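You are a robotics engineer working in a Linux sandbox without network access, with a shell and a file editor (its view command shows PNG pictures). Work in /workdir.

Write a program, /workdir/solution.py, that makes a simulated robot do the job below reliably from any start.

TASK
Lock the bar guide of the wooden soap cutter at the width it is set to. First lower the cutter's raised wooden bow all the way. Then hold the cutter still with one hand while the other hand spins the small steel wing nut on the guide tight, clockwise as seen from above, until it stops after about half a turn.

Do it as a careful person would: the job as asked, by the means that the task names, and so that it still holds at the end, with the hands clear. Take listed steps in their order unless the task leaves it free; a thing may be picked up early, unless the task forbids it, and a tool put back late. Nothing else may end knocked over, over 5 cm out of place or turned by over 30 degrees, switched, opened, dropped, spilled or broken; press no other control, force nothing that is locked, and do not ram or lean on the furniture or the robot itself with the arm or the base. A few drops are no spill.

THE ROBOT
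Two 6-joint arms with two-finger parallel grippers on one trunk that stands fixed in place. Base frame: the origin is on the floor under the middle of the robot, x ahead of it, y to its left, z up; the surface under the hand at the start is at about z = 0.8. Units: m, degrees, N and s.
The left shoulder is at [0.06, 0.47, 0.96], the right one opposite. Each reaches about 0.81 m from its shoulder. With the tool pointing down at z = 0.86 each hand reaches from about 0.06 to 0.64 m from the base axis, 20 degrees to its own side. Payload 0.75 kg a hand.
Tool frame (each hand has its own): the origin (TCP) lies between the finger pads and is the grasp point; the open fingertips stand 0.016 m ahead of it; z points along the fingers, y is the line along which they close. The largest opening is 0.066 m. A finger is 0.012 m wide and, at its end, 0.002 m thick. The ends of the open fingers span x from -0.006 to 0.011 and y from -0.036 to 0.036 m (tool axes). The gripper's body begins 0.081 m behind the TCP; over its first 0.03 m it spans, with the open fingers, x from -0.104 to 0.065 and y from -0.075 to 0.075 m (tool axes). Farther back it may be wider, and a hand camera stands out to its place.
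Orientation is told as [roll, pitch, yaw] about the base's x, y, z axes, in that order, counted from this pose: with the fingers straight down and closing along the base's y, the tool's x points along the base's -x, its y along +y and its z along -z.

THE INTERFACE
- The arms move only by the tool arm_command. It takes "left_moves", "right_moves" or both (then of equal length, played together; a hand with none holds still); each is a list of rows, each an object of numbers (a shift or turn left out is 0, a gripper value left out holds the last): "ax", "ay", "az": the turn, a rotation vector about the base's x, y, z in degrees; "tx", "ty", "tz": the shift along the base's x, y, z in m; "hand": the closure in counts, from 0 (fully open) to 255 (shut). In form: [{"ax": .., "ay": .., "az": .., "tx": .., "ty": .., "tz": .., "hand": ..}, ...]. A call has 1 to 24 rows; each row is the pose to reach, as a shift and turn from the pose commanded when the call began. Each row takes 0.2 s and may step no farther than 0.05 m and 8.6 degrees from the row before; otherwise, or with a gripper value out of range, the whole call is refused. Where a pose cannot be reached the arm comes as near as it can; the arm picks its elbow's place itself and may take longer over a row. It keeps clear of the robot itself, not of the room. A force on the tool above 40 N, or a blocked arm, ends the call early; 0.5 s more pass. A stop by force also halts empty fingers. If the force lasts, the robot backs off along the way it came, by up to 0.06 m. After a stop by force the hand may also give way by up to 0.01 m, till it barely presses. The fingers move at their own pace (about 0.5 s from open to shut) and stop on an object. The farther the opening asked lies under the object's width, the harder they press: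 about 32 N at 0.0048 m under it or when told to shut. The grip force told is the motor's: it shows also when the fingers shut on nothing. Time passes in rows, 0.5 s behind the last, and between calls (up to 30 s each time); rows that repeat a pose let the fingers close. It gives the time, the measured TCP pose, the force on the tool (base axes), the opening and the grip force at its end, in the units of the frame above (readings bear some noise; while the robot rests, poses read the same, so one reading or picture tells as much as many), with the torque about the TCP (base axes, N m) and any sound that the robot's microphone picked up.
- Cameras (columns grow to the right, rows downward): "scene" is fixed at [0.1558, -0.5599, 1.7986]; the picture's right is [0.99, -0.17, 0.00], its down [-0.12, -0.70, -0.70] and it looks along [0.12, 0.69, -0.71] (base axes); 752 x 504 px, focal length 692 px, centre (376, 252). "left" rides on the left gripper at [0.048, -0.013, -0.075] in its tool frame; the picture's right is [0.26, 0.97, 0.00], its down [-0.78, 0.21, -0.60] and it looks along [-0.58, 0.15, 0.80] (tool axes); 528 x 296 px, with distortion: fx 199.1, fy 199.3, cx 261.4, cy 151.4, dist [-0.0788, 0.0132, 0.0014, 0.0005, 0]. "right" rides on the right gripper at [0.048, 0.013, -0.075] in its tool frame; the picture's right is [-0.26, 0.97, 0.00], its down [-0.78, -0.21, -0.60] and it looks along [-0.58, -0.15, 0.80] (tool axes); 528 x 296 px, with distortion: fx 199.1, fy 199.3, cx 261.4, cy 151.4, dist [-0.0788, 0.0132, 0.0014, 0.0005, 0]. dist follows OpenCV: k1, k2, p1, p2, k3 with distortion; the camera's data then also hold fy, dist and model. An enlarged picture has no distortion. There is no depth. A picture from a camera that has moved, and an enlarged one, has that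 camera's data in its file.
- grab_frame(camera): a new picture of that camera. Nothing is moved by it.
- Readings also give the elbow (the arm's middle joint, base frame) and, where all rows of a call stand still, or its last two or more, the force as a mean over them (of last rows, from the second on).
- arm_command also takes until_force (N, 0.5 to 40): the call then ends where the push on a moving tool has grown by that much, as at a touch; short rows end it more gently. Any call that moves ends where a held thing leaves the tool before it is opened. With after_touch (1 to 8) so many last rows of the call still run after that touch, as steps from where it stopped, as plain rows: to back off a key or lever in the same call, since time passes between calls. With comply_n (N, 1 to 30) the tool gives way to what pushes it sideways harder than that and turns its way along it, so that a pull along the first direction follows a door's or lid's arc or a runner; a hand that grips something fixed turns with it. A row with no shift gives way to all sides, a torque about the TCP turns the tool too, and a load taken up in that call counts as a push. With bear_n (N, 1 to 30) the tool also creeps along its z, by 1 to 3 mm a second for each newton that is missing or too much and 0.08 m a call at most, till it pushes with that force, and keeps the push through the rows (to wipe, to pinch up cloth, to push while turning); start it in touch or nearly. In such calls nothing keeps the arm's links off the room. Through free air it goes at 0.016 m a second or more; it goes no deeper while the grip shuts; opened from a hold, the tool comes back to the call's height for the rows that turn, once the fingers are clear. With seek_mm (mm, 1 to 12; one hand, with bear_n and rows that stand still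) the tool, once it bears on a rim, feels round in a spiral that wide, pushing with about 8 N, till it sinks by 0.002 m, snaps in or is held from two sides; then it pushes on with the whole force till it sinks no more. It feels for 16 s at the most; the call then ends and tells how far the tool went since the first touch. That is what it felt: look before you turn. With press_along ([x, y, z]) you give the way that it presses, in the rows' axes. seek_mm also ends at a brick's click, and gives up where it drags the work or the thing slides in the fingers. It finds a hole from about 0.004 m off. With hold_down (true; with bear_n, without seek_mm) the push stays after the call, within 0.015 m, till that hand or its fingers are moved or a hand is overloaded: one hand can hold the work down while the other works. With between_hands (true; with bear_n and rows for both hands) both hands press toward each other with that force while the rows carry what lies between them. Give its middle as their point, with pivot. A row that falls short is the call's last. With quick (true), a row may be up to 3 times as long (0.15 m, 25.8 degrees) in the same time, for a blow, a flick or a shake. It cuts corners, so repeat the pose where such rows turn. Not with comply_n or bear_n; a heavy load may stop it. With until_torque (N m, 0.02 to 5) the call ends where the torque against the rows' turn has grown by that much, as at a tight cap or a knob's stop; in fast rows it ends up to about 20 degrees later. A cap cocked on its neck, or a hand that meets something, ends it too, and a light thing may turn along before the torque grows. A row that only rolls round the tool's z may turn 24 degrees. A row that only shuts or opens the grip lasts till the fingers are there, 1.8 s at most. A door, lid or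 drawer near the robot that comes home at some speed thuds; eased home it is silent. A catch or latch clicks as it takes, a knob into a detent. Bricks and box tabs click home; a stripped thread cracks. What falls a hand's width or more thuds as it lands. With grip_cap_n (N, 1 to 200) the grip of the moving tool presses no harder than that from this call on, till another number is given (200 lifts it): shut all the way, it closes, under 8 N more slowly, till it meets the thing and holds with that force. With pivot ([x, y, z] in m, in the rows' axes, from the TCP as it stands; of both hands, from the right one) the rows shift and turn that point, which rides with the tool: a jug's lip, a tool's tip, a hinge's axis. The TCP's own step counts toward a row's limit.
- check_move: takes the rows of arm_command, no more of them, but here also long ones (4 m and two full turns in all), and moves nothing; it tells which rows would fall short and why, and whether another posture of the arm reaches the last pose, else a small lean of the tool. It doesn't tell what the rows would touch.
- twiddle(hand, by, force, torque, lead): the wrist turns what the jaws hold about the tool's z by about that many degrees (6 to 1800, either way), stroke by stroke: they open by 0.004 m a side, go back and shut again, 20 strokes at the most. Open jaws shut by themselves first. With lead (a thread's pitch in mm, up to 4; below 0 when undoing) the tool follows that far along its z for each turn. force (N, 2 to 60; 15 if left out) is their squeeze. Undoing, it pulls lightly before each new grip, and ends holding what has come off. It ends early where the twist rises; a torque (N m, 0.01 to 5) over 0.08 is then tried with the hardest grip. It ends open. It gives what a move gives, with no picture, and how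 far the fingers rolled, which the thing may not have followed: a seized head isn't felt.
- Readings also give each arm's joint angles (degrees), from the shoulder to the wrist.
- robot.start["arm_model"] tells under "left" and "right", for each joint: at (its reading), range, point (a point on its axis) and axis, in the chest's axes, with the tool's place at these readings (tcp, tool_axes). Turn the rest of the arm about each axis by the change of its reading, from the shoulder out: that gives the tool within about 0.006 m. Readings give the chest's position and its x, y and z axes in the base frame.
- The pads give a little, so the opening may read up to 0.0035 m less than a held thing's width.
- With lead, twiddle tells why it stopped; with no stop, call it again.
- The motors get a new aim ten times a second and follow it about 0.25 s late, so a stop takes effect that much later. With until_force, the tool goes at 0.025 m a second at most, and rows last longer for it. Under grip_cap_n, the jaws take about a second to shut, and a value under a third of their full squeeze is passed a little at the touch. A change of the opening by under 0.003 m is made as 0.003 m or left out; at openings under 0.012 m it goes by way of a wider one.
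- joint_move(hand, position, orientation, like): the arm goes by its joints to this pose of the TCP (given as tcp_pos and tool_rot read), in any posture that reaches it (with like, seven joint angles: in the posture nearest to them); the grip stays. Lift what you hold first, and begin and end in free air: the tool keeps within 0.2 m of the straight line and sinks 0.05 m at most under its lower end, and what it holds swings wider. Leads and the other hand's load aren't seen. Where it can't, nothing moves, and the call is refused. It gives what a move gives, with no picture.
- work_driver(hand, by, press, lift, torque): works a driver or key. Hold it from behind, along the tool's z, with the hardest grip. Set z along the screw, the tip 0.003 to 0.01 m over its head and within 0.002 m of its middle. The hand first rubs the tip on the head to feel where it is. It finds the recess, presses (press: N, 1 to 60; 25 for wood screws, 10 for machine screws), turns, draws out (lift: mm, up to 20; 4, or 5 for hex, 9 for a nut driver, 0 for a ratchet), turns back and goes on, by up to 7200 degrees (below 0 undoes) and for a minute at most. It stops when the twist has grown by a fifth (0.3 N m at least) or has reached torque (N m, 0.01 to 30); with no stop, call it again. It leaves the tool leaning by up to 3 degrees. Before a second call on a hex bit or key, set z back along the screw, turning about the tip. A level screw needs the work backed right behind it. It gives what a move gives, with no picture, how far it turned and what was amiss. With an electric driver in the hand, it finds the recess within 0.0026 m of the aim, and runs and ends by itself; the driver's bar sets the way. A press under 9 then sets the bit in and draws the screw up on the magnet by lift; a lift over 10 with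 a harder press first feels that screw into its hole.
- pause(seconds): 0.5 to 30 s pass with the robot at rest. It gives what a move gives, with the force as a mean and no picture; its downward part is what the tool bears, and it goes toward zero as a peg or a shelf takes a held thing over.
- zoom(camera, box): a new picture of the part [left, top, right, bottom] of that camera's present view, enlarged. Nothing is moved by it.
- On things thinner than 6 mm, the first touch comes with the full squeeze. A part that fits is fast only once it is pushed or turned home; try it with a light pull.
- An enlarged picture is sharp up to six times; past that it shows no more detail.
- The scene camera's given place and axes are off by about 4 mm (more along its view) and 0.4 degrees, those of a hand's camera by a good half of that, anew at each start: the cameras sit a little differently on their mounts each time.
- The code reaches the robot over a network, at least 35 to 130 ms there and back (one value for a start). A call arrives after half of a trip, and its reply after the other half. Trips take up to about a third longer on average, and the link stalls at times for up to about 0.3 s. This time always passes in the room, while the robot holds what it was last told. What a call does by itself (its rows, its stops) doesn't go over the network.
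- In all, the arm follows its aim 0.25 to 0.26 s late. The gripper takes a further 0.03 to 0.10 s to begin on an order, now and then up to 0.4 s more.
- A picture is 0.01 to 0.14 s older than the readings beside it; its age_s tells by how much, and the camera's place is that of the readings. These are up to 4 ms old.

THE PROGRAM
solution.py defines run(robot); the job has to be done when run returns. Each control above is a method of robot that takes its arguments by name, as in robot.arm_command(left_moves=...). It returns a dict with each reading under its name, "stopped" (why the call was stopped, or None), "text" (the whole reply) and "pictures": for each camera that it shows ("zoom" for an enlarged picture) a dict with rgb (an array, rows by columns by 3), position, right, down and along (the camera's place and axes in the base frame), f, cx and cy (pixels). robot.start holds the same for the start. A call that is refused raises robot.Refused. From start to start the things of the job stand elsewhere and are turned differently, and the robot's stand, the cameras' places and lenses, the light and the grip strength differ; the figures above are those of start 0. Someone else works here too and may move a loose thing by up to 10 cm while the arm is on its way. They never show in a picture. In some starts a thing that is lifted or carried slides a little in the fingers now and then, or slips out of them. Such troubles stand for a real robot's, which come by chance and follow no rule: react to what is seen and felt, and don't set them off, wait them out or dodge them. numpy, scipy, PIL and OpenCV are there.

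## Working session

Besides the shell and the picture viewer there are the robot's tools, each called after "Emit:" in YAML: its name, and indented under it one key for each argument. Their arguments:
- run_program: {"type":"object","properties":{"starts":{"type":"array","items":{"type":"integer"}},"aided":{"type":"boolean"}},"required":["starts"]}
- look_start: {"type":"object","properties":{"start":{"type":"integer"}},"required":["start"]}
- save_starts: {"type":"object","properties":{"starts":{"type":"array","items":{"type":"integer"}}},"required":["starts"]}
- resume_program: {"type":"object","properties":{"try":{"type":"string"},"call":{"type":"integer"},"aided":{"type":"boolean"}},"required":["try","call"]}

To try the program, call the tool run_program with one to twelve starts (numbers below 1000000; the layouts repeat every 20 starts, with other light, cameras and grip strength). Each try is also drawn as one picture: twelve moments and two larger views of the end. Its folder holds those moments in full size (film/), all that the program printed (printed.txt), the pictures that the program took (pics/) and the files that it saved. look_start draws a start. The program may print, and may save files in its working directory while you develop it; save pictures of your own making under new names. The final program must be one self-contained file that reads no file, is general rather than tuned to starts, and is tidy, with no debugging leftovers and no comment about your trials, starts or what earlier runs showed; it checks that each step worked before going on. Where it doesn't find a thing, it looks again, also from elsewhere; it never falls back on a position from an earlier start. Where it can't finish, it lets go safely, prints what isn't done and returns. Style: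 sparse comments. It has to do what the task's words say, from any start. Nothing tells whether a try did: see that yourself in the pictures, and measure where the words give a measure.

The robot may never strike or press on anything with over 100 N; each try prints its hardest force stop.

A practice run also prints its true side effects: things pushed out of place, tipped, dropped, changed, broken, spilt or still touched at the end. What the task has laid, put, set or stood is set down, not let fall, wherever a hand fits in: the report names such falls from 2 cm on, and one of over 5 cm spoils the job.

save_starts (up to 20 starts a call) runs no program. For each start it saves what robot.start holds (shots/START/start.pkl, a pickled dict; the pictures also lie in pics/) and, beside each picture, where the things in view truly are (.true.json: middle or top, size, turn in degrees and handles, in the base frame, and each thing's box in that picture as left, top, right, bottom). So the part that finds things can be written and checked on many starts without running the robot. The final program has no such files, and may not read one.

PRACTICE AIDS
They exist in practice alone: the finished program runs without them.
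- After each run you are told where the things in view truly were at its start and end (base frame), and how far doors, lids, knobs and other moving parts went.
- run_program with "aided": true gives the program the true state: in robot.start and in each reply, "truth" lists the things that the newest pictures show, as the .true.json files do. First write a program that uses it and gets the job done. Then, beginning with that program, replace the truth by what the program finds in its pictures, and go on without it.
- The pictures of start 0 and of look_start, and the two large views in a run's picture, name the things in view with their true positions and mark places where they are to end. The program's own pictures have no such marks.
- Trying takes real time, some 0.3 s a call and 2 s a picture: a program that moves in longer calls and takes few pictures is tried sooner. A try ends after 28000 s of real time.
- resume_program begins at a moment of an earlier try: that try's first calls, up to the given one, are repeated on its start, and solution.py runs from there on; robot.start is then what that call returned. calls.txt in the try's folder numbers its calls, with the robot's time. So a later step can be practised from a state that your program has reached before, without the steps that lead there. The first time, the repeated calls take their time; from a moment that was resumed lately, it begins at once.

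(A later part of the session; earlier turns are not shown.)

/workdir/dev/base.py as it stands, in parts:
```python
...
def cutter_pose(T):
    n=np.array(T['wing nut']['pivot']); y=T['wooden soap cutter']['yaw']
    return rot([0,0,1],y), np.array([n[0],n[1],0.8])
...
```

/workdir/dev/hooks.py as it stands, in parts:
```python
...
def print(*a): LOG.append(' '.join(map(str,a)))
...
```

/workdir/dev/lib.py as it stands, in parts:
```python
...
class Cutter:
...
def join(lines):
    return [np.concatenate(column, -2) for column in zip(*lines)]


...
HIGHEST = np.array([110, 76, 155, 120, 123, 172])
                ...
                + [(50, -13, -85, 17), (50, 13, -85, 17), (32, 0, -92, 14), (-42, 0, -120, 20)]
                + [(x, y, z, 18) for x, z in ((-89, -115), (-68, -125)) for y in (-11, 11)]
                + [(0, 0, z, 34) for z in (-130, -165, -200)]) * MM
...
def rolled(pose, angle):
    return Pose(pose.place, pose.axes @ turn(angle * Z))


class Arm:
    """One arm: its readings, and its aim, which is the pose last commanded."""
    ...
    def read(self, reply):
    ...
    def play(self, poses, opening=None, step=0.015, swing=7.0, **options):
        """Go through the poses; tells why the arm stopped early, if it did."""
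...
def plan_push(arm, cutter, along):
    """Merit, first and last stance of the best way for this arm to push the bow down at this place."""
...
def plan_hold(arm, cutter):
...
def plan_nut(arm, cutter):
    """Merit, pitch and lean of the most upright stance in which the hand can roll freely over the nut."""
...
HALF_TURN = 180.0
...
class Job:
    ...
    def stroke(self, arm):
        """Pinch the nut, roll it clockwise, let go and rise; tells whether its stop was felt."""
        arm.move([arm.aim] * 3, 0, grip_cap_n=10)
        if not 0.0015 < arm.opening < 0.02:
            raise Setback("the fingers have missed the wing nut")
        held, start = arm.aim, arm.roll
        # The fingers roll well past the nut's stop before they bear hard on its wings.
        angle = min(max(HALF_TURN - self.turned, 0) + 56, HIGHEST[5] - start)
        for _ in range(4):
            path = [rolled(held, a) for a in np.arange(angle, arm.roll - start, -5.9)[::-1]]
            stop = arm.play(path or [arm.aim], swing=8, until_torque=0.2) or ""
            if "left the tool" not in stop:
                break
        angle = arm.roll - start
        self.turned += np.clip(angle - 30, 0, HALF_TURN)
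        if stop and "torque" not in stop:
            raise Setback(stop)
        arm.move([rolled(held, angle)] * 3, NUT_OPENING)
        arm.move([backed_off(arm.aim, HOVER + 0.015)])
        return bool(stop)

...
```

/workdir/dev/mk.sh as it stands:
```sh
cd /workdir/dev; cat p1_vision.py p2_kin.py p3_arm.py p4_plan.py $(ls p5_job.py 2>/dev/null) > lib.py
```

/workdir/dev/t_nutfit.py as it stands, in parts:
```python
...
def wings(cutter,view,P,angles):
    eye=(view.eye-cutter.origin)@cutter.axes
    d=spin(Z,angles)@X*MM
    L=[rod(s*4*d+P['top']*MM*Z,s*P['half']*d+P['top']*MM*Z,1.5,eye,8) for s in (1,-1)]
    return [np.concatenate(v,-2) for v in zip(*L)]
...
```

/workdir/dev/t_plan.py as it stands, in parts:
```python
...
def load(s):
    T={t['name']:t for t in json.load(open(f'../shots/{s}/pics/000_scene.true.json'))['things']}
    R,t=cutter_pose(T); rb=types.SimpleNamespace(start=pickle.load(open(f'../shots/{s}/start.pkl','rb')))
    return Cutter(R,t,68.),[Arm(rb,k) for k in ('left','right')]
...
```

```bash
cd /workdir/dev; python - <<'E'
s=open('p2_kin.py').read()
old="[(x, y, z, 18) for x, z in ((-89, -115), (-68, -125)) for y in (-11, 11)]"
new="[(x, y, z, r) for x, z, r in ((-89, -115, 25), (-68, -125, 18)) for y in (-11, 11)]"
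assert old in s
open('p2_kin.py','w').write(s.replace(old,new))
s=open('p5_job.py').read()
old=s[s.index("        held, start = arm.aim, arm.roll\n"):s.index("        angle = arm.roll - start\n")]
new='''        held, start, off_hub = arm.aim, arm.roll, min(arm.opening - 0.002, 0.007)

        def roll_to(end):
            for _ in range(4):
                path = [rolled(held, a) for a in np.arange(end, arm.roll - start, -5.9)[::-1]]
                why = arm.play(path or [arm.aim], swing=8, until_torque=0.2) or ""
                if "left the tool" not in why:
                    break
            return why

        # The fingers roll well past the nut's stop before they bear hard on its wings.
        angle = min(max(HALF_TURN - self.turned, 0) + 56, HIGHEST[5] - start)
        stop = ""
        for end in np.arange(angle, 0, -60)[::-1]:
            stop = roll_to(end)
            if stop or arm.opening < off_hub:
                break
'''
open('p5_job.py','w').write(s.replace(old,new))
E
sh mk.sh; cat t_plan2.py; cp final_v1.py old_lib.py
cat > t_cmp.py <<'E'
import os; os.environ['OMP_NUM_THREADS']='1'; os.environ['OPENBLAS_NUM_THREADS']='1'
import lib, old_lib, pickle, json, numpy as np, types
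from base import cutter_pose
from multiprocessing import Pool
np.set_printoptions(precision=2,suppress=True,linewidth=200)
def one(s):
    d=pickle.load(open(f'../shots/{s}/start.pkl','rb')); T={t['name']:t for t in json.load(open(f'../shots/{s}/pics/000_scene.true.json'))['things']}
    R,t=cutter_pose(T); out=[]
    for M in (old_lib,lib):
        arms=[M.Arm(types.SimpleNamespace(start=d),k) for k in('left','right')]
        c=M.Cutter(R,t,68.); p=max([(*M.plan_push(a,c,al),a.side) for a in arms for al in M.PUSH_PLACES],key=lambda p:p[0])
        c=M.Cutter(R,t,0.); h,n=arms if R[1,0]<0 else arms[::-1]
        H,N=M.plan_hold(h,c),M.plan_nut(n,c)
        out.append(f'{s:3} push {p[3][0]} {p[0]:.1f} {p[1]} {p[2][1:]} hold {H[0]:.1f} {H[1]} nut {N[0]:.1f} {N[1]}')
    return out[0] if out[0]==out[1] else out[0]+'\n ->'+out[1][3:]
with Pool(2) as p: print('\n'.join(p.map(one,range(20),1)))
E
python t_cmp.py
```

```text
from t_plan import *
for s in range(20):
    c,arms=load(s); c=replace(c,bow=0.); t=time.time()
    i=int(c.axes[1,0]<0); N,H=arms[i],arms[1-i]
    m,st=plan_nut(N,c); mh,sh=plan_hold(H,c)
    q=N.joints(nut_pose(c,*st,np.array([70.5,250.5])))
    print(s,N.side,round(m,1),st,np.round(q[0]),np.round(q[1,5]),'| hold',round(mh,1),sh,np.round(H.joints(fence_pose(c,sh))),round(time.time()-t,1))
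  0 push l 67.0 [ -0.04   0.   -50.   150.  ] [  0. -40. 150.] hold 30.2 [ -0.1   0.  -10.    0. ] nut 7.6 [12. 18.]
  1 push r 66.8 [ -0.04 -40.   -20.   120.  ] [-40. -20. 120.] hold 30.1 [ -0.1   0.  -15.    0. ] nut 17.0 [-3. 10.]
 -> push r 66.8 [ -0.04 -40.   -20.   120.  ] [-40. -20. 120.] hold 30.1 [ -0.1   0.  -15.    0. ] nut 16.1 [-3. 12.]
  2 push l 59.4 [ -0.02   0.    40.   -90.  ] [-30.  60. -90.] hold 30.1 [ -0.1   0.  -15.    0. ] nut 12.3 [-9. 12.]
 -> push l 59.4 [ -0.02   0.    40.   -90.  ] [-30.  60. -90.] hold 30.1 [ -0.1   0.  -15.    0. ] nut 11.1 [-9. 16.]
  3 push l 67.2 [ -0.04   0.   -50.   150.  ] [  0. -50. 150.] hold 30.2 [ -0.1   0.  -10.    0. ] nut 0.9 [15. 24.]
  4 push r 37.9 [-0.05 40.   60.   30.  ] [-30.  40.  30.] hold 29.6 [ -0.1   0.  -20.    0. ] nut 19.6 [0. 8.]
 -> push r 37.9 [-0.05 40.   60.   30.  ] [-30.  40.  30.] hold 29.6 [ -0.1   0.  -20.    0. ] nut 18.0 [ 0. 10.]
  5 push r 67.4 [-0.04  0.   30.   30.  ] [ 0. 20. 30.] hold 30.2 [ -0.1   0.  -10.    0. ] nut 19.6 [0. 8.]
 -> push r 67.4 [  -0.04    0.     30.   -120.  ] [   0.   20. -120.] hold 30.2 [ -0.1   0.  -10.    0. ] nut 18.0 [ 0. 10.]
  6 push l 66.7 [ -0.04   0.   -50.   -60.  ] [  0. -40. -60.] hold 30.2 [ -0.1   0.  -10.    0. ] nut -2.6 [15. 28.]
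  7 push l 64.4 [ -0.04  10.   -60.   150.  ] [  0. -30. 150.] hold 30.2 [ -0.1   0.  -10.    0. ] nut 19.2 [3. 8.]
 -> push l 64.4 [ -0.04  10.   -60.   150.  ] [  0. -30. 150.] hold 30.2 [ -0.1   0.  -10.    0. ] nut 18.0 [ 0. 10.]
  8 push l 67.8 [ -0.04 -10.    10.   -30.  ] [-10.  10. -30.] hold 30.1 [ -0.1   0.  -15.    0. ] nut 19.6 [0. 8.]
 -> push l 67.8 [ -0.04 -10.    10.   150.  ] [-10.  10. 150.] hold 30.1 [ -0.1   0.  -15.    0. ] nut 18.0 [ 0. 10.]
  9 push r 67.4 [  -0.04  -10.    -30.   -150.  ] [ -10.  -30. -150.] hold 30.1 [ -0.1   0.  -15.    0. ] nut 19.6 [0. 8.]
 -> push r 67.4 [  -0.04  -10.    -30.   -150.  ] [ -10.  -30. -150.] hold 30.1 [ -0.1   0.  -15.    0. ] nut 18.0 [ 0. 10.]
 10 push r 66.8 [  -0.04    0.     50.   -120.  ] [   0.   30. -120.] hold 30.2 [ -0.1   0.  -10.    0. ] nut 19.6 [0. 8.]
 -> push r 66.8 [-0.04  0.   50.   30.  ] [ 0. 30. 30.] hold 30.2 [ -0.1   0.  -10.    0. ] nut 18.0 [ 0. 10.]
 11 push l 67.6 [ -0.04 -10.    20.   -90.  ] [-10.  20. -90.] hold 30.1 [ -0.1   0.  -15.    0. ] nut 19.6 [0. 8.]
 -> push l 67.6 [  -0.04  -10.     20.   -120.  ] [ -10.   20. -120.] hold 30.1 [ -0.1   0.  -15.    0. ] nut 18.0 [ 0. 10.]
 12 push l 63.2 [ -0.04  10.   -70.   120.  ] [  0. -30. 120.] hold 30.2 [ -0.1   0.  -10.    0. ] nut 16.7 [ 6. 10.]
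 13 push l 68.2 [ -0.04   0.     0.   -60.  ] [  0.   0. -60.] hold 30.1 [ -0.1   0.  -15.    0. ] nut 19.6 [0. 8.]
 -> push l 68.2 [ -0.04   0.     0.   -60.  ] [  0.   0. -60.] hold 30.1 [ -0.1   0.  -15.    0. ] nut 18.0 [ 0. 10.]
 14 push l 66.4 [ -0.04   0.   -60.   150.  ] [  0. -50. 150.] hold 30.2 [ -0.1   0.  -10.    0. ] nut 13.3 [ 6. 14.]
 15 push r 67.4 [  -0.04  -20.    -20.   -120.  ] [ -20.  -20. -120.] hold 30.1 [ -0.1   0.  -15.    0. ] nut 19.6 [0. 8.]
 -> push r 67.4 [ -0.04 -30.   -10.     0.  ] [-30. -10.   0.] hold 30.1 [ -0.1   0.  -15.    0. ] nut 18.0 [ 0. 10.]
 16 push r 65.7 [ -0.04   0.    70.   -60.  ] [  0.  60. -60.] hold 30.2 [ -0.1   0.  -10.    0. ] nut 19.6 [0. 8.]
 -> push r 65.7 [ -0.04   0.    70.   -60.  ] [  0.  60. -60.] hold 30.2 [ -0.1   0.  -10.    0. ] nut 18.0 [ 0. 10.]
 17 push l 67.6 [ -0.04 -30.     0.   120.  ] [-30.   0. 120.] hold 30.1 [ -0.1   0.  -15.    0. ] nut 19.6 [0. 8.]
 -> push l 67.6 [ -0.04 -30.     0.   -60.  ] [-30.   0. -60.] hold 30.1 [ -0.1   0.  -15.    0. ] nut 18.0 [ 0. 10.]
 18 push r 66.1 [  -0.04    0.     60.   -120.  ] [   0.   30. -120.] hold 30.2 [ -0.1   0.  -10.    0. ] nut 19.6 [0. 8.]
 -> push r 66.1 [  -0.04    0.     60.   -120.  ] [   0.   30. -120.] hold 30.2 [ -0.1   0.  -10.    0. ] nut 18.0 [ 0. 10.]
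 19 push r 67.6 [  -0.04  -20.    -10.   -120.  ] [ -20.  -10. -120.] hold 30.1 [ -0.1   0.  -15.    0. ] nut 14.4 [-6. 12.]
 -> push r 67.6 [ -0.04 -10.   -20.   -90.  ] [-10. -20. -90.] hold 30.1 [ -0.1   0.  -15.    0. ] nut 13.8 [-6. 14.]
```

```bash
cd /workdir; cp dev/lib.py solution.py; awk 'length>120' solution.py; python -c "import solution"; rm -rf __pycache__
```

```text
(no output)
```

Emit:
run_program:
  starts: [400,401,402,403,404,405,406,407,408,409,418,419]

```text
start 400: the program ran to its end; ended at 164 s after 103 calls; force stops 0; side effects: none; picture: runs/035_start400/film.png
truly, at the start (base frame, m): cutter bow middle [0.49, 0.148, 0.948], turned to 68.0 degrees (shut 0.0, open 68.0); wooden soap cutter middle [0.357, 0.218, 0.858], turned -89.0 degrees; wing nut middle [0.369, 0.06, 0.854], turned to 180.0 degrees (shut 0.0, open 360.0)
truly, at the end (base frame, m): cutter bow middle [0.363, 0.146, 0.919], turned to -0.0 degrees (shut 0.0, open 68.0); wooden soap cutter middle [0.357, 0.218, 0.858], turned -89.0 degrees; wing nut middle [0.369, 0.06, 0.854], turned to 0.6 degrees (shut 0.0, open 360.0)
truly, parts that move: cutter bow turns from 0 (shut) to 68 (open) degrees: 68 at the start, 0 to 68 on the way, -0 at the end; wing nut turns from 0 (shut) to 360 (open) degrees: 180 at the start, -0 to 180 on the way, 0.6 at the end; mixing disc turns from 0 (shut) to 360 (open) degrees: 0 at the start, 0 to 0 on the way, 0 at the end; kitchen scale tare button slides from 0 (shut) to 2 (open) mm: -0 at the start, -0 to -0 on the way, -0 at the end
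The bow is down and the wing nut is tight.

start 401: the program ran to its end; ended at 172 s after 126 calls; force stops 0; side effects: none; picture: runs/035_start401/film.png
truly, at the start (base frame, m): cutter bow middle [0.33, 0.009, 0.948], turned to 68.0 degrees (shut 0.0, open 68.0); wooden soap cutter middle [0.454, -0.076, 0.858], turned 85.0 degrees; wing nut middle [0.46, 0.083, 0.854], turned to 180.0 degrees (shut 0.0, open 360.0)
truly, at the end (base frame, m): cutter bow middle [0.456, -0.003, 0.919], turned to -0.0 degrees (shut 0.0, open 68.0); wooden soap cutter middle [0.453, -0.076, 0.858], turned 84.0 degrees; wing nut middle [0.461, 0.082, 0.854], turned to 0.0 degrees (shut 0.0, open 360.0)
truly, parts that move: cutter bow turns from 0 (shut) to 68 (open) degrees: 68 at the start, -0 to 68 on the way, -0 at the end; wing nut turns from 0 (shut) to 360 (open) degrees: 180 at the start, -0 to 180 on the way, 0 at the end; alcohol spray bottle trigger turns from 0 (shut) to 20 (open) degrees: -0 at the start, -0 to -0 on the way, -0 at the end; kitchen scale tare button slides from 0 (shut) to 2 (open) mm: -0 at the start, -0 to -0 on the way, -0 at the end
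The bow is down and the wing nut is tight.

start 402: the program ran to its end; ended at 179 s after 126 calls; force stops 0; side effects: none; picture: runs/035_start402/film.png
truly, at the start (base frame, m): cutter bow middle [0.387, 0.005, 0.948], turned to 68.0 degrees (shut 0.0, open 68.0); wooden soap cutter middle [0.517, -0.07, 0.858], turned 89.0 degrees; wing nut middle [0.511, 0.089, 0.854], turned to 180.0 degrees (shut 0.0, open 360.0)
truly, at the end (base frame, m): cutter bow middle [0.516, 0.002, 0.919], turned to -0.0 degrees (shut 0.0, open 68.0); wooden soap cutter middle [0.519, -0.071, 0.858], turned 89.0 degrees; wing nut middle [0.515, 0.088, 0.854], turned to -0.0 degrees (shut 0.0, open 360.0)
truly, parts that move: cutter bow turns from 0 (shut) to 68 (open) degrees: 68 at the start, -0 to 68 on the way, -0 at the end; wing nut turns from 0 (shut) to 360 (open) degrees: 180 at the start, -0 to 180 on the way, -0 at the end
The bow is down and the wing nut is tight.

start 403: the program ran to its end; ended at 143 s after 102 calls; force stops 0; side effects: none; picture: runs/035_start403/film.png
truly, at the start (base frame, m): cutter bow middle [0.496, 0.178, 0.948], turned to 68.0 degrees (shut 0.0, open 68.0); wooden soap cutter middle [0.365, 0.25, 0.858], turned -90.0 degrees; wing nut middle [0.373, 0.092, 0.854], turned to 180.0 degrees (shut 0.0, open 360.0); silicone loaf mould middle [0.548, -0.563, 0.835], turned -89.0 degrees
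truly, at the end (base frame, m): cutter bow middle [0.37, 0.179, 0.919], turned to -0.0 degrees (shut 0.0, open 68.0); wooden soap cutter middle [0.365, 0.252, 0.858], turned -90.0 degrees; wing nut middle [0.375, 0.094, 0.854], turned to 0.0 degrees (shut 0.0, open 360.0); steel measuring tablespoon middle [0.542, 0.539, 0.804], turned -82.0 degrees; silicone loaf mould middle [0.548, -0.563, 0.835], turned -89.0 degrees
truly, parts that move: cutter bow turns from 0 (shut) to 68 (open) degrees: 68 at the start, -0 to 68 on the way, -0 at the end; wing nut turns from 0 (shut) to 360 (open) degrees: 180 at the start, -0 to 180 on the way, 0 at the end; alcohol spray bottle trigger turns from 0 (shut) to 20 (open) degrees: -0 at the start, -0 to -0 on the way, -0 at the end; mixing disc turns from 0 (shut) to 360 (open) degrees: 0 at the start, 0 to 0 on the way, 0 at the end; turbo button slides from 0 (shut) to 2 (open) mm: -0 at the start, -0 to -0 on the way, -0 at the end
The bow is down and the wing nut is tight.

start 404: the program ran to its end; ended at 140 s after 95 calls; force stops 0; side effects: none; picture: runs/035_start404/film.png
truly, at the start (base frame, m): cutter bow middle [0.582, -0.031, 0.948], turned to 68.0 degrees (shut 0.0, open 68.0); wooden soap cutter middle [0.454, 0.048, 0.858], turned -93.0 degrees; wing nut middle [0.455, -0.111, 0.854], turned to 180.0 degrees (shut 0.0, open 360.0)
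truly, at the end (base frame, m): cutter bow middle [0.454, -0.026, 0.919], turned to -0.0 degrees (shut 0.0, open 68.0); wooden soap cutter middle [0.452, 0.047, 0.858], turned -92.0 degrees; wing nut middle [0.455, -0.112, 0.854], turned to 0.0 degrees (shut 0.0, open 360.0)
truly, parts that move: cutter bow turns from 0 (shut) to 68 (open) degrees: 68 at the start, -0 to 68 on the way, -0 at the end; wing nut turns from 0 (shut) to 360 (open) degrees: 180 at the start, -0 to 180 on the way, 0 at the end; mixing disc turns from 0 (shut) to 360 (open) degrees: 0 at the start, 0 to 0 on the way, 0 at the end; alcohol spray bottle trigger turns from 0 (shut) to 20 (open) degrees: -0 at the start, -0 to -0 on the way, -0 at the end
The bow is down and the wing nut is tight.

start 405: the program ran to its end; ended at 150 s after 103 calls; force stops 0; side effects: none; picture: runs/035_start405/film.png
truly, at the start (base frame, m): cutter bow middle [0.449, -0.083, 0.948], turned to 68.0 degrees (shut 0.0, open 68.0); wooden soap cutter middle [0.341, 0.021, 0.858], turned -105.0 degrees; wing nut middle [0.309, -0.134, 0.854], turned to 180.0 degrees (shut 0.0, open 360.0)
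truly, at the end (base frame, m): cutter bow middle [0.327, -0.05, 0.919], turned to -0.0 degrees (shut 0.0, open 68.0); wooden soap cutter middle [0.342, 0.022, 0.858], turned -105.0 degrees; wing nut middle [0.308, -0.134, 0.854], turned to -0.0 degrees (shut 0.0, open 360.0); steel measuring tablespoon middle [0.542, 0.539, 0.804], turned -82.0 degrees; silicone loaf mould middle [0.548, -0.563, 0.835], turned -89.0 degrees
truly, parts that move: cutter bow turns from 0 (shut) to 68 (open) degrees: 68 at the start, -0 to 68 on the way, -0 at the end; wing nut turns from 0 (shut) to 360 (open) degrees: 180 at the start, -0 to 180 on the way, -0 at the end; mixing disc turns from 0 (shut) to 360 (open) degrees: 0 at the start, 0 to 0 on the way, 0 at the end
The bow is down and the wing nut is tight.

start 406: the program ran to its end; ended at 148 s after 99 calls; force stops 0; side effects: none; picture: runs/035_start406/film.png
truly, at the start (base frame, m): cutter bow middle [0.5, 0.19, 0.948], turned to 68.0 degrees (shut 0.0, open 68.0); wooden soap cutter middle [0.371, 0.268, 0.858], turned -92.0 degrees; wing nut middle [0.374, 0.109, 0.854], turned to 180.0 degrees (shut 0.0, open 360.0); silicone loaf mould middle [0.598, -0.513, 0.835], turned -89.0 degrees
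truly, at the end (base frame, m): cutter bow middle [0.373, 0.196, 0.919], turned to -0.0 degrees (shut 0.0, open 68.0); wooden soap cutter middle [0.371, 0.269, 0.858], turned -92.0 degrees; wing nut middle [0.375, 0.11, 0.854], turned to 0.0 degrees (shut 0.0, open 360.0)
truly, parts that move: cutter bow turns from 0 (shut) to 68 (open) degrees: 68 at the start, -0 to 68 on the way, -0 at the end; wing nut turns from 0 (shut) to 360 (open) degrees: 180 at the start, -0 to 180 on the way, 0 at the end
The bow is down and the wing nut is tight.

start 407: the program ran to its end; ended at 165 s after 112 calls; force stops 0; side effects: none; picture: runs/035_start407/film.png
truly, at the start (base frame, m): cutter bow middle [0.502, 0.064, 0.948], turned to 68.0 degrees (shut 0.0, open 68.0); wooden soap cutter middle [0.366, 0.127, 0.858], turned -86.0 degrees; wing nut middle [0.386, -0.03, 0.854], turned to 180.0 degrees (shut 0.0, open 360.0)
truly, at the end (base frame, m): cutter bow middle [0.374, 0.054, 0.919], turned to -0.0 degrees (shut 0.0, open 68.0); wooden soap cutter middle [0.364, 0.126, 0.858], turned -86.0 degrees; wing nut middle [0.383, -0.031, 0.854], turned to 0.6 degrees (shut 0.0, open 360.0)
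truly, parts that move: cutter bow turns from 0 (shut) to 68 (open) degrees: 68 at the start, -0 to 68 on the way, -0 at the end; wing nut turns from 0 (shut) to 360 (open) degrees: 180 at the start, -0 to 180 on the way, 0.6 at the end
The bow is down and the wing nut is tight.

start 408: the program ran to its end; ended at 161 s after 119 calls; force stops 0; side effects: none; picture: runs/035_start408/film.png
truly, at the start (base frame, m): cutter bow middle [0.211, 0.067, 0.948], turned to 68.0 degrees (shut 0.0, open 68.0); wooden soap cutter middle [0.338, -0.013, 0.858], turned 87.0 degrees; wing nut middle [0.338, 0.146, 0.854], turned to 180.0 degrees (shut 0.0, open 360.0); silicone loaf mould middle [0.548, -0.513, 0.835], turned -89.0 degrees
truly, at the end (base frame, m): cutter bow middle [0.337, 0.06, 0.919], turned to -0.0 degrees (shut 0.0, open 68.0); wooden soap cutter middle [0.337, -0.013, 0.858], turned 87.0 degrees; wing nut middle [0.337, 0.146, 0.854], turned to 0.0 degrees (shut 0.0, open 360.0); silicone loaf mould middle [0.548, -0.513, 0.835], turned -89.0 degrees
truly, parts that move: cutter bow turns from 0 (shut) to 68 (open) degrees: 68 at the start, -0 to 68 on the way, -0 at the end; wing nut turns from 0 (shut) to 360 (open) degrees: 180 at the start, -0 to 180 on the way, 0 at the end
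The bow is down and the wing nut is tight.

start 409: the program ran to its end; ended at 157 s after 117 calls; force stops 0; side effects: none; picture: runs/035_start409/film.png
truly, at the start (base frame, m): cutter bow middle [0.27, 0.0, 0.948], turned to 68.0 degrees (shut 0.0, open 68.0); wooden soap cutter middle [0.395, -0.082, 0.858], turned 86.0 degrees; wing nut middle [0.399, 0.077, 0.854], turned to 180.0 degrees (shut 0.0, open 360.0)
truly, at the end (base frame, m): cutter bow middle [0.396, -0.009, 0.919], turned to -0.0 degrees (shut 0.0, open 68.0); wooden soap cutter middle [0.395, -0.082, 0.858], turned 85.0 degrees; wing nut middle [0.399, 0.077, 0.854], turned to 0.0 degrees (shut 0.0, open 360.0)
truly, parts that move: cutter bow turns from 0 (shut) to 68 (open) degrees: 68 at the start, -0 to 68 on the way, -0 at the end; wing nut turns from 0 (shut) to 360 (open) degrees: 180 at the start, -0 to 180 on the way, 0 at the end
The bow is down and the wing nut is tight.

start 418: the program ran to its end; ended at 137 s after 95 calls; force stops 0; side effects: none; picture: runs/035_start418/film.png
truly, at the start (base frame, m): cutter bow middle [0.452, 0.018, 0.948], turned to 68.0 degrees (shut 0.0, open 68.0); wooden soap cutter middle [0.329, 0.103, 0.858], turned -95.0 degrees; wing nut middle [0.322, -0.056, 0.854], turned to 180.0 degrees (shut 0.0, open 360.0)
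truly, at the end (base frame, m): cutter bow middle [0.326, 0.03, 0.919], turned to -0.0 degrees (shut 0.0, open 68.0); wooden soap cutter middle [0.328, 0.103, 0.858], turned -95.0 degrees; wing nut middle [0.322, -0.056, 0.854], turned to 0.0 degrees (shut 0.0, open 360.0); silicone loaf mould middle [0.548, -0.563, 0.835], turned -89.0 degrees; steel measuring tablespoon middle [0.542, 0.539, 0.804], turned -82.0 degrees
truly, parts that move: cutter bow turns from 0 (shut) to 68 (open) degrees: 68 at the start, -0 to 68 on the way, -0 at the end; wing nut turns from 0 (shut) to 360 (open) degrees: 180 at the start, -0 to 180 on the way, 0 at the end; mixing disc turns from 0 (shut) to 360 (open) degrees: 0 at the start, 0 to 0 on the way, 0 at the end
The bow is down and the wing nut is tight.

start 419: the program ran to its end; ended at 172 s after 127 calls; force stops 0; side effects: none; picture: runs/035_start419/film.png
truly, at the start (base frame, m): cutter bow middle [0.28, -0.052, 0.948], turned to 68.0 degrees (shut 0.0, open 68.0); wooden soap cutter middle [0.398, -0.144, 0.858], turned 81.0 degrees; wing nut middle [0.414, 0.014, 0.854], turned to 180.0 degrees (shut 0.0, open 360.0)
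truly, at the end (base frame, m): cutter bow middle [0.409, -0.075, 0.919], turned to -0.0 degrees (shut 0.0, open 68.0); wooden soap cutter middle [0.401, -0.147, 0.858], turned 80.0 degrees; wing nut middle [0.42, 0.01, 0.854], turned to 0.0 degrees (shut 0.0, open 360.0)
truly, parts that move: cutter bow turns from 0 (shut) to 68 (open) degrees: 68 at the start, -0 to 68 on the way, -0 at the end; wing nut turns from 0 (shut) to 360 (open) degrees: 180 at the start, -0 to 180 on the way, 0 at the end
The bow is down and the wing nut is tight.
```

```bash
cd /workdir; tail -32 runs/035_start400/calls.txt | tr '\n' ';'; echo; tail -36 runs/035_start407/calls.txt | tr '\n' ';'; cp solution.py dev/final_v2.py
```

```text
72 120.4 s zoom;73 122.1 s arm_command;74 122.2 s grab_frame;75 122.3 s zoom;76 124.0 s arm_command;77 124.1 s grab_frame;78 124.3 s zoom;79 125.6 s arm_command;80 125.7 s grab_frame;81 125.8 s zoom;82 127.3 s arm_command;83 127.4 s grab_frame;84 127.5 s zoom;85 130.5 s arm_command;86 133.9 s arm_command;87 136.7 s arm_command;88 140.1 s arm_command;89 142.5 s arm_command;90 143.7 s arm_command;91 144.9 s arm_command;92 145.1 s grab_frame;93 146.5 s grab_frame;94 146.9 s zoom;95 148.7 s arm_command;96 150.3 s arm_command;97 155.3 s arm_command;98 156.2 s joint_move;99 157.9 s arm_command;100 159.5 s arm_command;101 162.5 s arm_command;102 163.4 s joint_move;103 163.5 s grab_frame;
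77 117.2 s arm_command;78 117.3 s grab_frame;79 119.7 s arm_command;80 119.7 s grab_frame;81 122.1 s arm_command;82 122.2 s grab_frame;83 123.7 s grab_frame;84 123.8 s zoom;85 125.5 s arm_command;86 125.6 s grab_frame;87 125.7 s zoom;88 127.4 s arm_command;89 127.5 s grab_frame;90 127.6 s zoom;91 129.2 s arm_command;92 129.3 s grab_frame;93 129.4 s zoom;94 132.1 s arm_command;95 136.7 s arm_command;96 139.5 s arm_command;97 142.3 s arm_command;98 145.1 s arm_command;99 146.3 s arm_command;100 147.5 s arm_command;101 147.6 s grab_frame;102 149.0 s grab_frame;103 149.1 s zoom;104 150.9 s arm_command;105 152.5 s arm_command;106 156.3 s arm_command;107 157.2 s joint_move;108 159.0 s arm_command;109 160.6 s arm_command;110 163.6 s arm_command;111 164.4 s joint_move;112 164.5 s grab_frame;
```

```bash
cd /workdir; cat > solution.py <<'E'
def run(robot):
    print([l for l in robot.start["text"].split("\n") if l.startswith(("right_tcp","right_torq","right_grip","right_joint","stopped"))])
E
```

```text
(no output)
```

Emit:
resume_program:
  try: "035_start407"
  call: 98

```text
start 407: the program ran to its end; ended at 145 s after 0 calls; force stops 0; side effects: soap cutter is still touched; cutter wing nut is still touched; picture: runs/036_start407/film.png
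truly, at the start (base frame, m): cutter bow middle [0.502, 0.064, 0.948], turned to 68.0 degrees (shut 0.0, open 68.0); wooden soap cutter middle [0.366, 0.127, 0.858], turned -86.0 degrees; wing nut middle [0.386, -0.03, 0.854], turned to 180.0 degrees (shut 0.0, open 360.0)
truly, at the end (base frame, m): cutter bow middle [0.374, 0.054, 0.919], turned to -0.0 degrees (shut 0.0, open 68.0); wooden soap cutter middle [0.364, 0.126, 0.858], turned -86.0 degrees; wing nut middle [0.384, -0.031, 0.854], turned to -0.0 degrees (shut 0.0, open 360.0); steel measuring tablespoon middle [0.593, 0.539, 0.804], turned -82.0 degrees; lavender oil bottle cap middle [0.7, 0.485, 0.88], turned -80.0 degrees; lavender oil bottle middle [0.7, 0.485, 0.842], turned -80.0 degrees; plastic funnel jug middle [0.741, -0.083, 0.86], turned 2.0 degrees; kraft paper sheet middle [0.786, 0.055, 0.8], its own corners [[0.561, 0.434, 0.8], [0.551, -0.316, 0.8], [1.011, -0.323, 0.8], [1.021, 0.427, 0.8]], 100% lying open
truly, parts that move: cutter bow turns from 0 (shut) to 68 (open) degrees: 68 at the start, -0 to 68 on the way, -0 at the end; wing nut turns from 0 (shut) to 360 (open) degrees: 180 at the start, -0 to 180 on the way, -0 at the end
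['right_tcp_pos: [0.3846, -0.0357, 0.8737]', 'right_torque: [0.22, -0.22, 0.06]', 'right_grip_width: 0.0116', 'right_joint angles: [50.0, 39.1, 0.0, 67.5, 9.6, 68.4, 92.7]', 'stopped in row 7 (right hand): the torque grew by the amount asked; the commanded pose is now the measured one']
```

Emit:
resume_program:
  try: "035_start407"
  call: 99

```text
start 407: the program ran to its end; ended at 146 s after 0 calls; force stops 0; side effects: soap cutter is still touched; picture: runs/037_start407/film.png
truly, at the start (base frame, m): cutter bow middle [0.502, 0.064, 0.948], turned to 68.0 degrees (shut 0.0, open 68.0); wooden soap cutter middle [0.366, 0.127, 0.858], turned -86.0 degrees; wing nut middle [0.386, -0.03, 0.854], turned to 180.0 degrees (shut 0.0, open 360.0)
truly, at the end (base frame, m): cutter bow middle [0.374, 0.054, 0.919], turned to -0.0 degrees (shut 0.0, open 68.0); wooden soap cutter middle [0.364, 0.126, 0.858], turned -86.0 degrees; wing nut middle [0.383, -0.031, 0.854], turned to 0.6 degrees (shut 0.0, open 360.0); steel measuring tablespoon middle [0.593, 0.539, 0.804], turned -82.0 degrees; lavender oil bottle cap middle [0.7, 0.485, 0.88], turned -80.0 degrees; lavender oil bottle middle [0.7, 0.485, 0.842], turned -80.0 degrees; plastic funnel jug middle [0.741, -0.083, 0.86], turned 2.0 degrees; kraft paper sheet middle [0.786, 0.055, 0.8], its own corners [[0.561, 0.434, 0.8], [0.551, -0.316, 0.8], [1.011, -0.323, 0.8], [1.021, 0.427, 0.8]], 100% lying open
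truly, parts that move: cutter bow turns from 0 (shut) to 68 (open) degrees: 68 at the start, -0 to 68 on the way, -0 at the end; wing nut turns from 0 (shut) to 360 (open) degrees: 180 at the start, -0 to 180 on the way, 0.6 at the end
['right_tcp_pos: [0.3843, -0.0331, 0.8739]', 'right_torque: [-0.06, 0.05, 0.0]', 'right_grip_width: 0.0244', 'right_joint angles: [50.1, 39.1, 0.0, 67.5, 9.7, 67.9, 92.8]']
```

Emit:
resume_program:
  try: "035_start400"
  call: 89

```text
start 400: the program ran to its end; ended at 143 s after 0 calls; force stops 0; side effects: soap cutter is still touched; cutter wing nut is still touched; picture: runs/038_start400/film.png
truly, at the start (base frame, m): cutter bow middle [0.49, 0.148, 0.948], turned to 68.0 degrees (shut 0.0, open 68.0); wooden soap cutter middle [0.357, 0.218, 0.858], turned -89.0 degrees; wing nut middle [0.369, 0.06, 0.854], turned to 180.0 degrees (shut 0.0, open 360.0)
truly, at the end (base frame, m): cutter bow middle [0.363, 0.146, 0.919], turned to -0.0 degrees (shut 0.0, open 68.0); wooden soap cutter middle [0.357, 0.218, 0.858], turned -89.0 degrees; wing nut middle [0.369, 0.06, 0.854], turned to -0.0 degrees (shut 0.0, open 360.0); lavender oil bottle cap middle [0.7, 0.535, 0.88], turned -80.0 degrees; lavender oil bottle middle [0.7, 0.535, 0.842], turned -80.0 degrees; plastic funnel jug middle [0.741, -0.033, 0.86], turned 2.0 degrees; kraft paper sheet middle [0.786, 0.105, 0.8], its own corners [[0.561, 0.484, 0.8], [0.551, -0.266, 0.8], [1.011, -0.273, 0.8], [1.021, 0.477, 0.8]], 100% lying open; alcohol spray bottle middle [0.76, 0.65, 0.912], turned -90.0 degrees
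truly, parts that move: cutter bow turns from 0 (shut) to 68 (open) degrees: 68 at the start, 0 to 68 on the way, -0 at the end; wing nut turns from 0 (shut) to 360 (open) degrees: 180 at the start, -0 to 180 on the way, -0 at the end; mixing disc turns from 0 (shut) to 360 (open) degrees: 0 at the start, 0 to 0 on the way, 0 at the end
['right_tcp_pos: [0.3631, 0.0618, 0.8734]', 'right_torque: [-0.43, 0.29, 0.05]', 'right_grip_width: 0.014', 'right_joint angles: [60.0, 44.6, 0.0, 58.9, 1.2, 56.8, 109.3]', 'stopped in row 8 (right hand): the torque grew by the amount asked; the commanded pose is now the measured one']
```

Emit:
resume_program:
  try: "035_start400"
  call: 90

```text
start 400: the program ran to its end; ended at 144 s after 0 calls; force stops 0; side effects: soap cutter is still touched; picture: runs/039_start400/film.png
truly, at the start (base frame, m): cutter bow middle [0.49, 0.148, 0.948], turned to 68.0 degrees (shut 0.0, open 68.0); wooden soap cutter middle [0.357, 0.218, 0.858], turned -89.0 degrees; wing nut middle [0.369, 0.06, 0.854], turned to 180.0 degrees (shut 0.0, open 360.0)
truly, at the end (base frame, m): cutter bow middle [0.363, 0.146, 0.919], turned to -0.0 degrees (shut 0.0, open 68.0); wooden soap cutter middle [0.357, 0.218, 0.858], turned -89.0 degrees; wing nut middle [0.369, 0.06, 0.854], turned to 0.6 degrees (shut 0.0, open 360.0); plastic funnel jug middle [0.741, -0.033, 0.86], turned 2.0 degrees; kraft paper sheet middle [0.786, 0.105, 0.8], its own corners [[0.561, 0.484, 0.8], [0.551, -0.266, 0.8], [1.011, -0.273, 0.8], [1.021, 0.477, 0.8]], 100% lying open
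truly, parts that move: cutter bow turns from 0 (shut) to 68 (open) degrees: 68 at the start, -0 to 68 on the way, -0 at the end; wing nut turns from 0 (shut) to 360 (open) degrees: 180 at the start, -0 to 180 on the way, 0.6 at the end
['right_tcp_pos: [0.3627, 0.0633, 0.8764]', 'right_torque: [0.27, -0.28, -0.03]', 'right_grip_width: 0.024', 'right_joint angles: [60.0, 44.6, 0.0, 58.4, 1.6, 57.1, 109.5]']
```

```bash
cd /workdir; cp dev/final_v2.py solution.py
```

```text
(no output)
```

Emit:
run_program:
  starts: [410,411,412,413,414,415,416,417,439,459,422,426]

```text
start 410: the program ran to its end; ended at 164 s after 100 calls; force stops 0; side effects: none; picture: runs/040_start410/film.png
truly, at the start (base frame, m): cutter bow middle [0.451, 0.01, 0.948], turned to 68.0 degrees (shut 0.0, open 68.0); wooden soap cutter middle [0.342, 0.113, 0.858], turned -104.0 degrees; wing nut middle [0.311, -0.042, 0.854], turned to 180.0 degrees (shut 0.0, open 360.0)
truly, at the end (base frame, m): cutter bow middle [0.329, 0.042, 0.919], turned to -0.0 degrees (shut 0.0, open 68.0); wooden soap cutter middle [0.342, 0.114, 0.858], turned -104.0 degrees; wing nut middle [0.312, -0.042, 0.854], turned to 0.9 degrees (shut 0.0, open 360.0); silicone loaf mould middle [0.548, -0.563, 0.835], turned -89.0 degrees
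truly, parts that move: cutter bow turns from 0 (shut) to 68 (open) degrees: 68 at the start, -0 to 68 on the way, -0 at the end; wing nut turns from 0 (shut) to 360 (open) degrees: 180 at the start, -0 to 180 on the way, 0.9 at the end; mixing disc turns from 0 (shut) to 360 (open) degrees: 0 at the start, 0 to 0 on the way, 0 at the end; alcohol spray bottle trigger turns from 0 (shut) to 20 (open) degrees: -0 at the start, -0 to -0 on the way, -0 at the end
The bow is down and the wing nut is tight.

start 411: the program ran to its end; ended at 178 s after 121 calls; force stops 0; side effects: none; picture: runs/040_start411/film.png
truly, at the start (base frame, m): cutter bow middle [0.277, 0.092, 0.948], turned to 68.0 degrees (shut 0.0, open 68.0); wooden soap cutter middle [0.397, 0.002, 0.858], turned 82.0 degrees; wing nut middle [0.409, 0.16, 0.854], turned to 180.0 degrees (shut 0.0, open 360.0); silicone loaf mould middle [0.598, -0.513, 0.835], turned -89.0 degrees
truly, at the end (base frame, m): cutter bow middle [0.402, 0.074, 0.919], turned to -0.0 degrees (shut 0.0, open 68.0); wooden soap cutter middle [0.396, 0.001, 0.858], turned 82.0 degrees; wing nut middle [0.41, 0.16, 0.854], turned to 0.0 degrees (shut 0.0, open 360.0)
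truly, parts that move: cutter bow turns from 0 (shut) to 68 (open) degrees: 68 at the start, -0 to 68 on the way, -0 at the end; wing nut turns from 0 (shut) to 360 (open) degrees: 180 at the start, -0 to 180 on the way, 0 at the end; mixing disc turns from 0 (shut) to 360 (open) degrees: 0 at the start, 0 to 0 on the way, 0 at the end
The bow is down and the wing nut is tight.

start 412: the program ran to its end; ended at 166 s after 109 calls; force stops 0; side effects: none; picture: runs/040_start412/film.png
truly, at the start (base frame, m): cutter bow middle [0.513, 0.079, 0.948], turned to 68.0 degrees (shut 0.0, open 68.0); wooden soap cutter middle [0.38, 0.15, 0.858], turned -89.0 degrees; wing nut middle [0.391, -0.008, 0.854], turned to 180.0 degrees (shut 0.0, open 360.0)
truly, at the end (base frame, m): cutter bow middle [0.386, 0.077, 0.919], turned to -0.0 degrees (shut 0.0, open 68.0); wooden soap cutter middle [0.379, 0.15, 0.858], turned -88.0 degrees; wing nut middle [0.393, -0.008, 0.854], turned to 0.0 degrees (shut 0.0, open 360.0); silicone loaf mould middle [0.548, -0.563, 0.835], turned -89.0 degrees
truly, parts that move: cutter bow turns from 0 (shut) to 68 (open) degrees: 68 at the start, 0 to 68 on the way, -0 at the end; wing nut turns from 0 (shut) to 360 (open) degrees: 180 at the start, -0 to 180 on the way, 0 at the end; mixing disc turns from 0 (shut) to 360 (open) degrees: 0 at the start, 0 to 0 on the way, 0 at the end
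The bow is down and the wing nut is tight.

start 413: the program ran to its end; ended at 177 s after 112 calls; force stops 0; side effects: none; picture: runs/040_start413/film.png
truly, at the start (base frame, m): cutter bow middle [0.242, 0.215, 0.948], turned to 68.0 degrees (shut 0.0, open 68.0); wooden soap cutter middle [0.358, 0.121, 0.858], turned 80.0 degrees; wing nut middle [0.377, 0.278, 0.854], turned to 180.0 degrees (shut 0.0, open 360.0); steel measuring tablespoon middle [0.542, 0.489, 0.804], turned -82.0 degrees; silicone loaf mould middle [0.548, -0.613, 0.835], turned -89.0 degrees; lavender oil bottle cap middle [0.65, 0.435, 0.88], turned -80.0 degrees
truly, at the end (base frame, m): cutter bow middle [0.367, 0.194, 0.919], turned to -0.0 degrees (shut 0.0, open 68.0); wooden soap cutter middle [0.359, 0.121, 0.858], turned 80.0 degrees; wing nut middle [0.377, 0.279, 0.854], turned to 0.0 degrees (shut 0.0, open 360.0)
truly, parts that move: cutter bow turns from 0 (shut) to 68 (open) degrees: 68 at the start, -0 to 68 on the way, -0 at the end; wing nut turns from 0 (shut) to 360 (open) degrees: 180 at the start, -0 to 180 on the way, 0 at the end; alcohol spray bottle trigger turns from 0 (shut) to 20 (open) degrees: -0 at the start, -0 to -0 on the way, -0 at the end; kitchen scale tare button slides from 0 (shut) to 2 (open) mm: -0 at the start, -0 to -0 on the way, -0 at the end
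The bow is down and the wing nut is tight.

start 414: the program ran to its end; ended at 139 s after 94 calls; force stops 0; side effects: none; picture: runs/040_start414/film.png
truly, at the start (base frame, m): cutter bow middle [0.479, 0.117, 0.948], turned to 68.0 degrees (shut 0.0, open 68.0); wooden soap cutter middle [0.354, 0.2, 0.858], turned -94.0 degrees; wing nut middle [0.35, 0.041, 0.854], turned to 180.0 degrees (shut 0.0, open 360.0); silicone loaf mould middle [0.548, -0.563, 0.835], turned -89.0 degrees
truly, at the end (base frame, m): cutter bow middle [0.352, 0.127, 0.919], turned to -0.0 degrees (shut 0.0, open 68.0); wooden soap cutter middle [0.353, 0.2, 0.858], turned -94.0 degrees; wing nut middle [0.35, 0.041, 0.854], turned to -0.0 degrees (shut 0.0, open 360.0); steel measuring tablespoon middle [0.542, 0.539, 0.804], turned -82.0 degrees; silicone loaf mould middle [0.548, -0.563, 0.835], turned -89.0 degrees
truly, parts that move: cutter bow turns from 0 (shut) to 68 (open) degrees: 68 at the start, -0 to 68 on the way, -0 at the end; wing nut turns from 0 (shut) to 360 (open) degrees: 180 at the start, -0 to 180 on the way, -0 at the end; mixing disc turns from 0 (shut) to 360 (open) degrees: 0 at the start, 0 to 0 on the way, 0 at the end; alcohol spray bottle trigger turns from 0 (shut) to 20 (open) degrees: -0 at the start, -0 to -0 on the way, -0 at the end
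The bow is down and the wing nut is tight.

start 415: the program ran to its end; ended at 186 s after 122 calls; force stops 0; side effects: none; picture: runs/040_start415/film.png
truly, at the start (base frame, m): cutter bow middle [0.262, -0.056, 0.948], turned to 68.0 degrees (shut 0.0, open 68.0); wooden soap cutter middle [0.405, -0.101, 0.858], turned 102.0 degrees; wing nut middle [0.365, 0.052, 0.854], turned to 180.0 degrees (shut 0.0, open 360.0)
truly, at the end (base frame, m): cutter bow middle [0.387, -0.031, 0.919], turned to -0.0 degrees (shut 0.0, open 68.0); wooden soap cutter middle [0.406, -0.102, 0.858], turned 102.0 degrees; wing nut middle [0.365, 0.052, 0.854], turned to 0.0 degrees (shut 0.0, open 360.0)
truly, parts that move: cutter bow turns from 0 (shut) to 68 (open) degrees: 68 at the start, -0 to 68 on the way, -0 at the end; wing nut turns from 0 (shut) to 360 (open) degrees: 180 at the start, -0 to 180 on the way, 0 at the end
The bow is down and the wing nut is tight.

start 416: the program ran to its end; ended at 164 s after 111 calls; force stops 0; side effects: none; picture: runs/040_start416/film.png
truly, at the start (base frame, m): cutter bow middle [0.495, -0.077, 0.948], turned to 68.0 degrees (shut 0.0, open 68.0); wooden soap cutter middle [0.361, -0.01, 0.858], turned -87.0 degrees; wing nut middle [0.377, -0.168, 0.854], turned to 180.0 degrees (shut 0.0, open 360.0); steel measuring tablespoon middle [0.542, 0.589, 0.804], turned -82.0 degrees
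truly, at the end (base frame, m): cutter bow middle [0.369, -0.082, 0.919], turned to -0.0 degrees (shut 0.0, open 68.0); wooden soap cutter middle [0.361, -0.009, 0.858], turned -87.0 degrees; wing nut middle [0.377, -0.167, 0.854], turned to 0.0 degrees (shut 0.0, open 360.0); silicone loaf mould middle [0.548, -0.513, 0.835], turned -89.0 degrees; steel measuring tablespoon middle [0.542, 0.589, 0.804], turned -82.0 degrees
truly, parts that move: cutter bow turns from 0 (shut) to 68 (open) degrees: 68 at the start, -0 to 68 on the way, -0 at the end; wing nut turns from 0 (shut) to 360 (open) degrees: 180 at the start, -0 to 180 on the way, 0 at the end; mixing disc turns from 0 (shut) to 360 (open) degrees: 0 at the start, 0 to 0 on the way, 0 at the end
The bow is down and the wing nut is tight.

start 417: the program ran to its end; ended at 167 s after 121 calls; force stops 0; side effects: none; picture: runs/040_start417/film.png
truly, at the start (base frame, m): cutter bow middle [0.302, 0.076, 0.948], turned to 68.0 degrees (shut 0.0, open 68.0); wooden soap cutter middle [0.432, 0.0, 0.858], turned 89.0 degrees; wing nut middle [0.427, 0.159, 0.854], turned to 180.0 degrees (shut 0.0, open 360.0)
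truly, at the end (base frame, m): cutter bow middle [0.429, 0.073, 0.919], turned to -0.0 degrees (shut 0.0, open 68.0); wooden soap cutter middle [0.431, 0.0, 0.858], turned 89.0 degrees; wing nut middle [0.427, 0.159, 0.854], turned to 0.0 degrees (shut 0.0, open 360.0)
truly, parts that move: cutter bow turns from 0 (shut) to 68 (open) degrees: 68 at the start, -0 to 68 on the way, -0 at the end; wing nut turns from 0 (shut) to 360 (open) degrees: 180 at the start, -0 to 180 on the way, 0 at the end
The bow is down and the wing nut is tight.

start 439: the program ran to its end; ended at 170 s after 122 calls; force stops 0; side effects: none; picture: runs/040_start439/film.png
truly, at the start (base frame, m): cutter bow middle [0.28, -0.052, 0.948], turned to 68.0 degrees (shut 0.0, open 68.0); wooden soap cutter middle [0.398, -0.144, 0.858], turned 81.0 degrees; wing nut middle [0.414, 0.014, 0.854], turned to 180.0 degrees (shut 0.0, open 360.0)
truly, at the end (base frame, m): cutter bow middle [0.408, -0.074, 0.919], turned to -0.0 degrees (shut 0.0, open 68.0); wooden soap cutter middle [0.4, -0.146, 0.858], turned 80.0 degrees; wing nut middle [0.419, 0.011, 0.854], turned to 0.0 degrees (shut 0.0, open 360.0)
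truly, parts that move: cutter bow turns from 0 (shut) to 68 (open) degrees: 68 at the start, -0 to 68 on the way, -0 at the end; wing nut turns from 0 (shut) to 360 (open) degrees: 180 at the start, -0 to 180 on the way, 0 at the end
The bow is down and the wing nut is tight.

start 459: the program ran to its end; ended at 181 s after 126 calls; force stops 0; side effects: none; picture: runs/040_start459/film.png
truly, at the start (base frame, m): cutter bow middle [0.28, -0.052, 0.948], turned to 68.0 degrees (shut 0.0, open 68.0); wooden soap cutter middle [0.398, -0.144, 0.858], turned 81.0 degrees; wing nut middle [0.414, 0.014, 0.854], turned to 180.0 degrees (shut 0.0, open 360.0)
truly, at the end (base frame, m): cutter bow middle [0.408, -0.073, 0.919], turned to -0.0 degrees (shut 0.0, open 68.0); wooden soap cutter middle [0.4, -0.145, 0.858], turned 80.0 degrees; wing nut middle [0.418, 0.012, 0.854], turned to 0.0 degrees (shut 0.0, open 360.0)
truly, parts that move: cutter bow turns from 0 (shut) to 68 (open) degrees: 68 at the start, -0 to 68 on the way, -0 at the end; wing nut turns from 0 (shut) to 360 (open) degrees: 180 at the start, -0 to 180 on the way, 0 at the end
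The bow is down and the wing nut is tight.

start 422: the program ran to its end; ended at 218 s after 146 calls; force stops 0; side effects: none; picture: runs/040_start422/film.png
truly, at the start (base frame, m): cutter bow middle [0.387, 0.005, 0.948], turned to 68.0 degrees (shut 0.0, open 68.0); wooden soap cutter middle [0.517, -0.07, 0.858], turned 89.0 degrees; wing nut middle [0.511, 0.089, 0.854], turned to 180.0 degrees (shut 0.0, open 360.0)
truly, at the end (base frame, m): cutter bow middle [0.516, 0.002, 0.919], turned to -0.0 degrees (shut 0.0, open 68.0); wooden soap cutter middle [0.52, -0.071, 0.858], turned 89.0 degrees; wing nut middle [0.513, 0.087, 0.854], turned to 0.0 degrees (shut 0.0, open 360.0)
truly, parts that move: cutter bow turns from 0 (shut) to 68 (open) degrees: 68 at the start, -0 to 68 on the way, -0 at the end; wing nut turns from 0 (shut) to 360 (open) degrees: 180 at the start, -0 to 180 on the way, 0 at the end
The bow is down and the wing nut is tight.

start 426: the program ran to its end; ended at 142 s after 91 calls; force stops 0; side effects: none; picture: runs/040_start426/film.png
truly, at the start (base frame, m): cutter bow middle [0.5, 0.19, 0.948], turned to 68.0 degrees (shut 0.0, open 68.0); wooden soap cutter middle [0.371, 0.268, 0.858], turned -92.0 degrees; wing nut middle [0.374, 0.109, 0.854], turned to 180.0 degrees (shut 0.0, open 360.0); silicone loaf mould middle [0.598, -0.513, 0.835], turned -89.0 degrees
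truly, at the end (base frame, m): cutter bow middle [0.375, 0.196, 0.919], turned to -0.0 degrees (shut 0.0, open 68.0); wooden soap cutter middle [0.373, 0.269, 0.858], turned -91.0 degrees; wing nut middle [0.377, 0.11, 0.854], turned to 0.0 degrees (shut 0.0, open 360.0)
truly, parts that move: cutter bow turns from 0 (shut) to 68 (open) degrees: 68 at the start, -0 to 68 on the way, -0 at the end; wing nut turns from 0 (shut) to 360 (open) degrees: 180 at the start, -0 to 180 on the way, 0 at the end; mixing disc turns from 0 (shut) to 360 (open) degrees: 0 at the start, 0 to 0 on the way, 0 at the end; alcohol spray bottle trigger turns from 0 (shut) to 20 (open) degrees: -0 at the start, -0 to -0 on the way, -0 at the end
The bow is down and the wing nut is tight.
```

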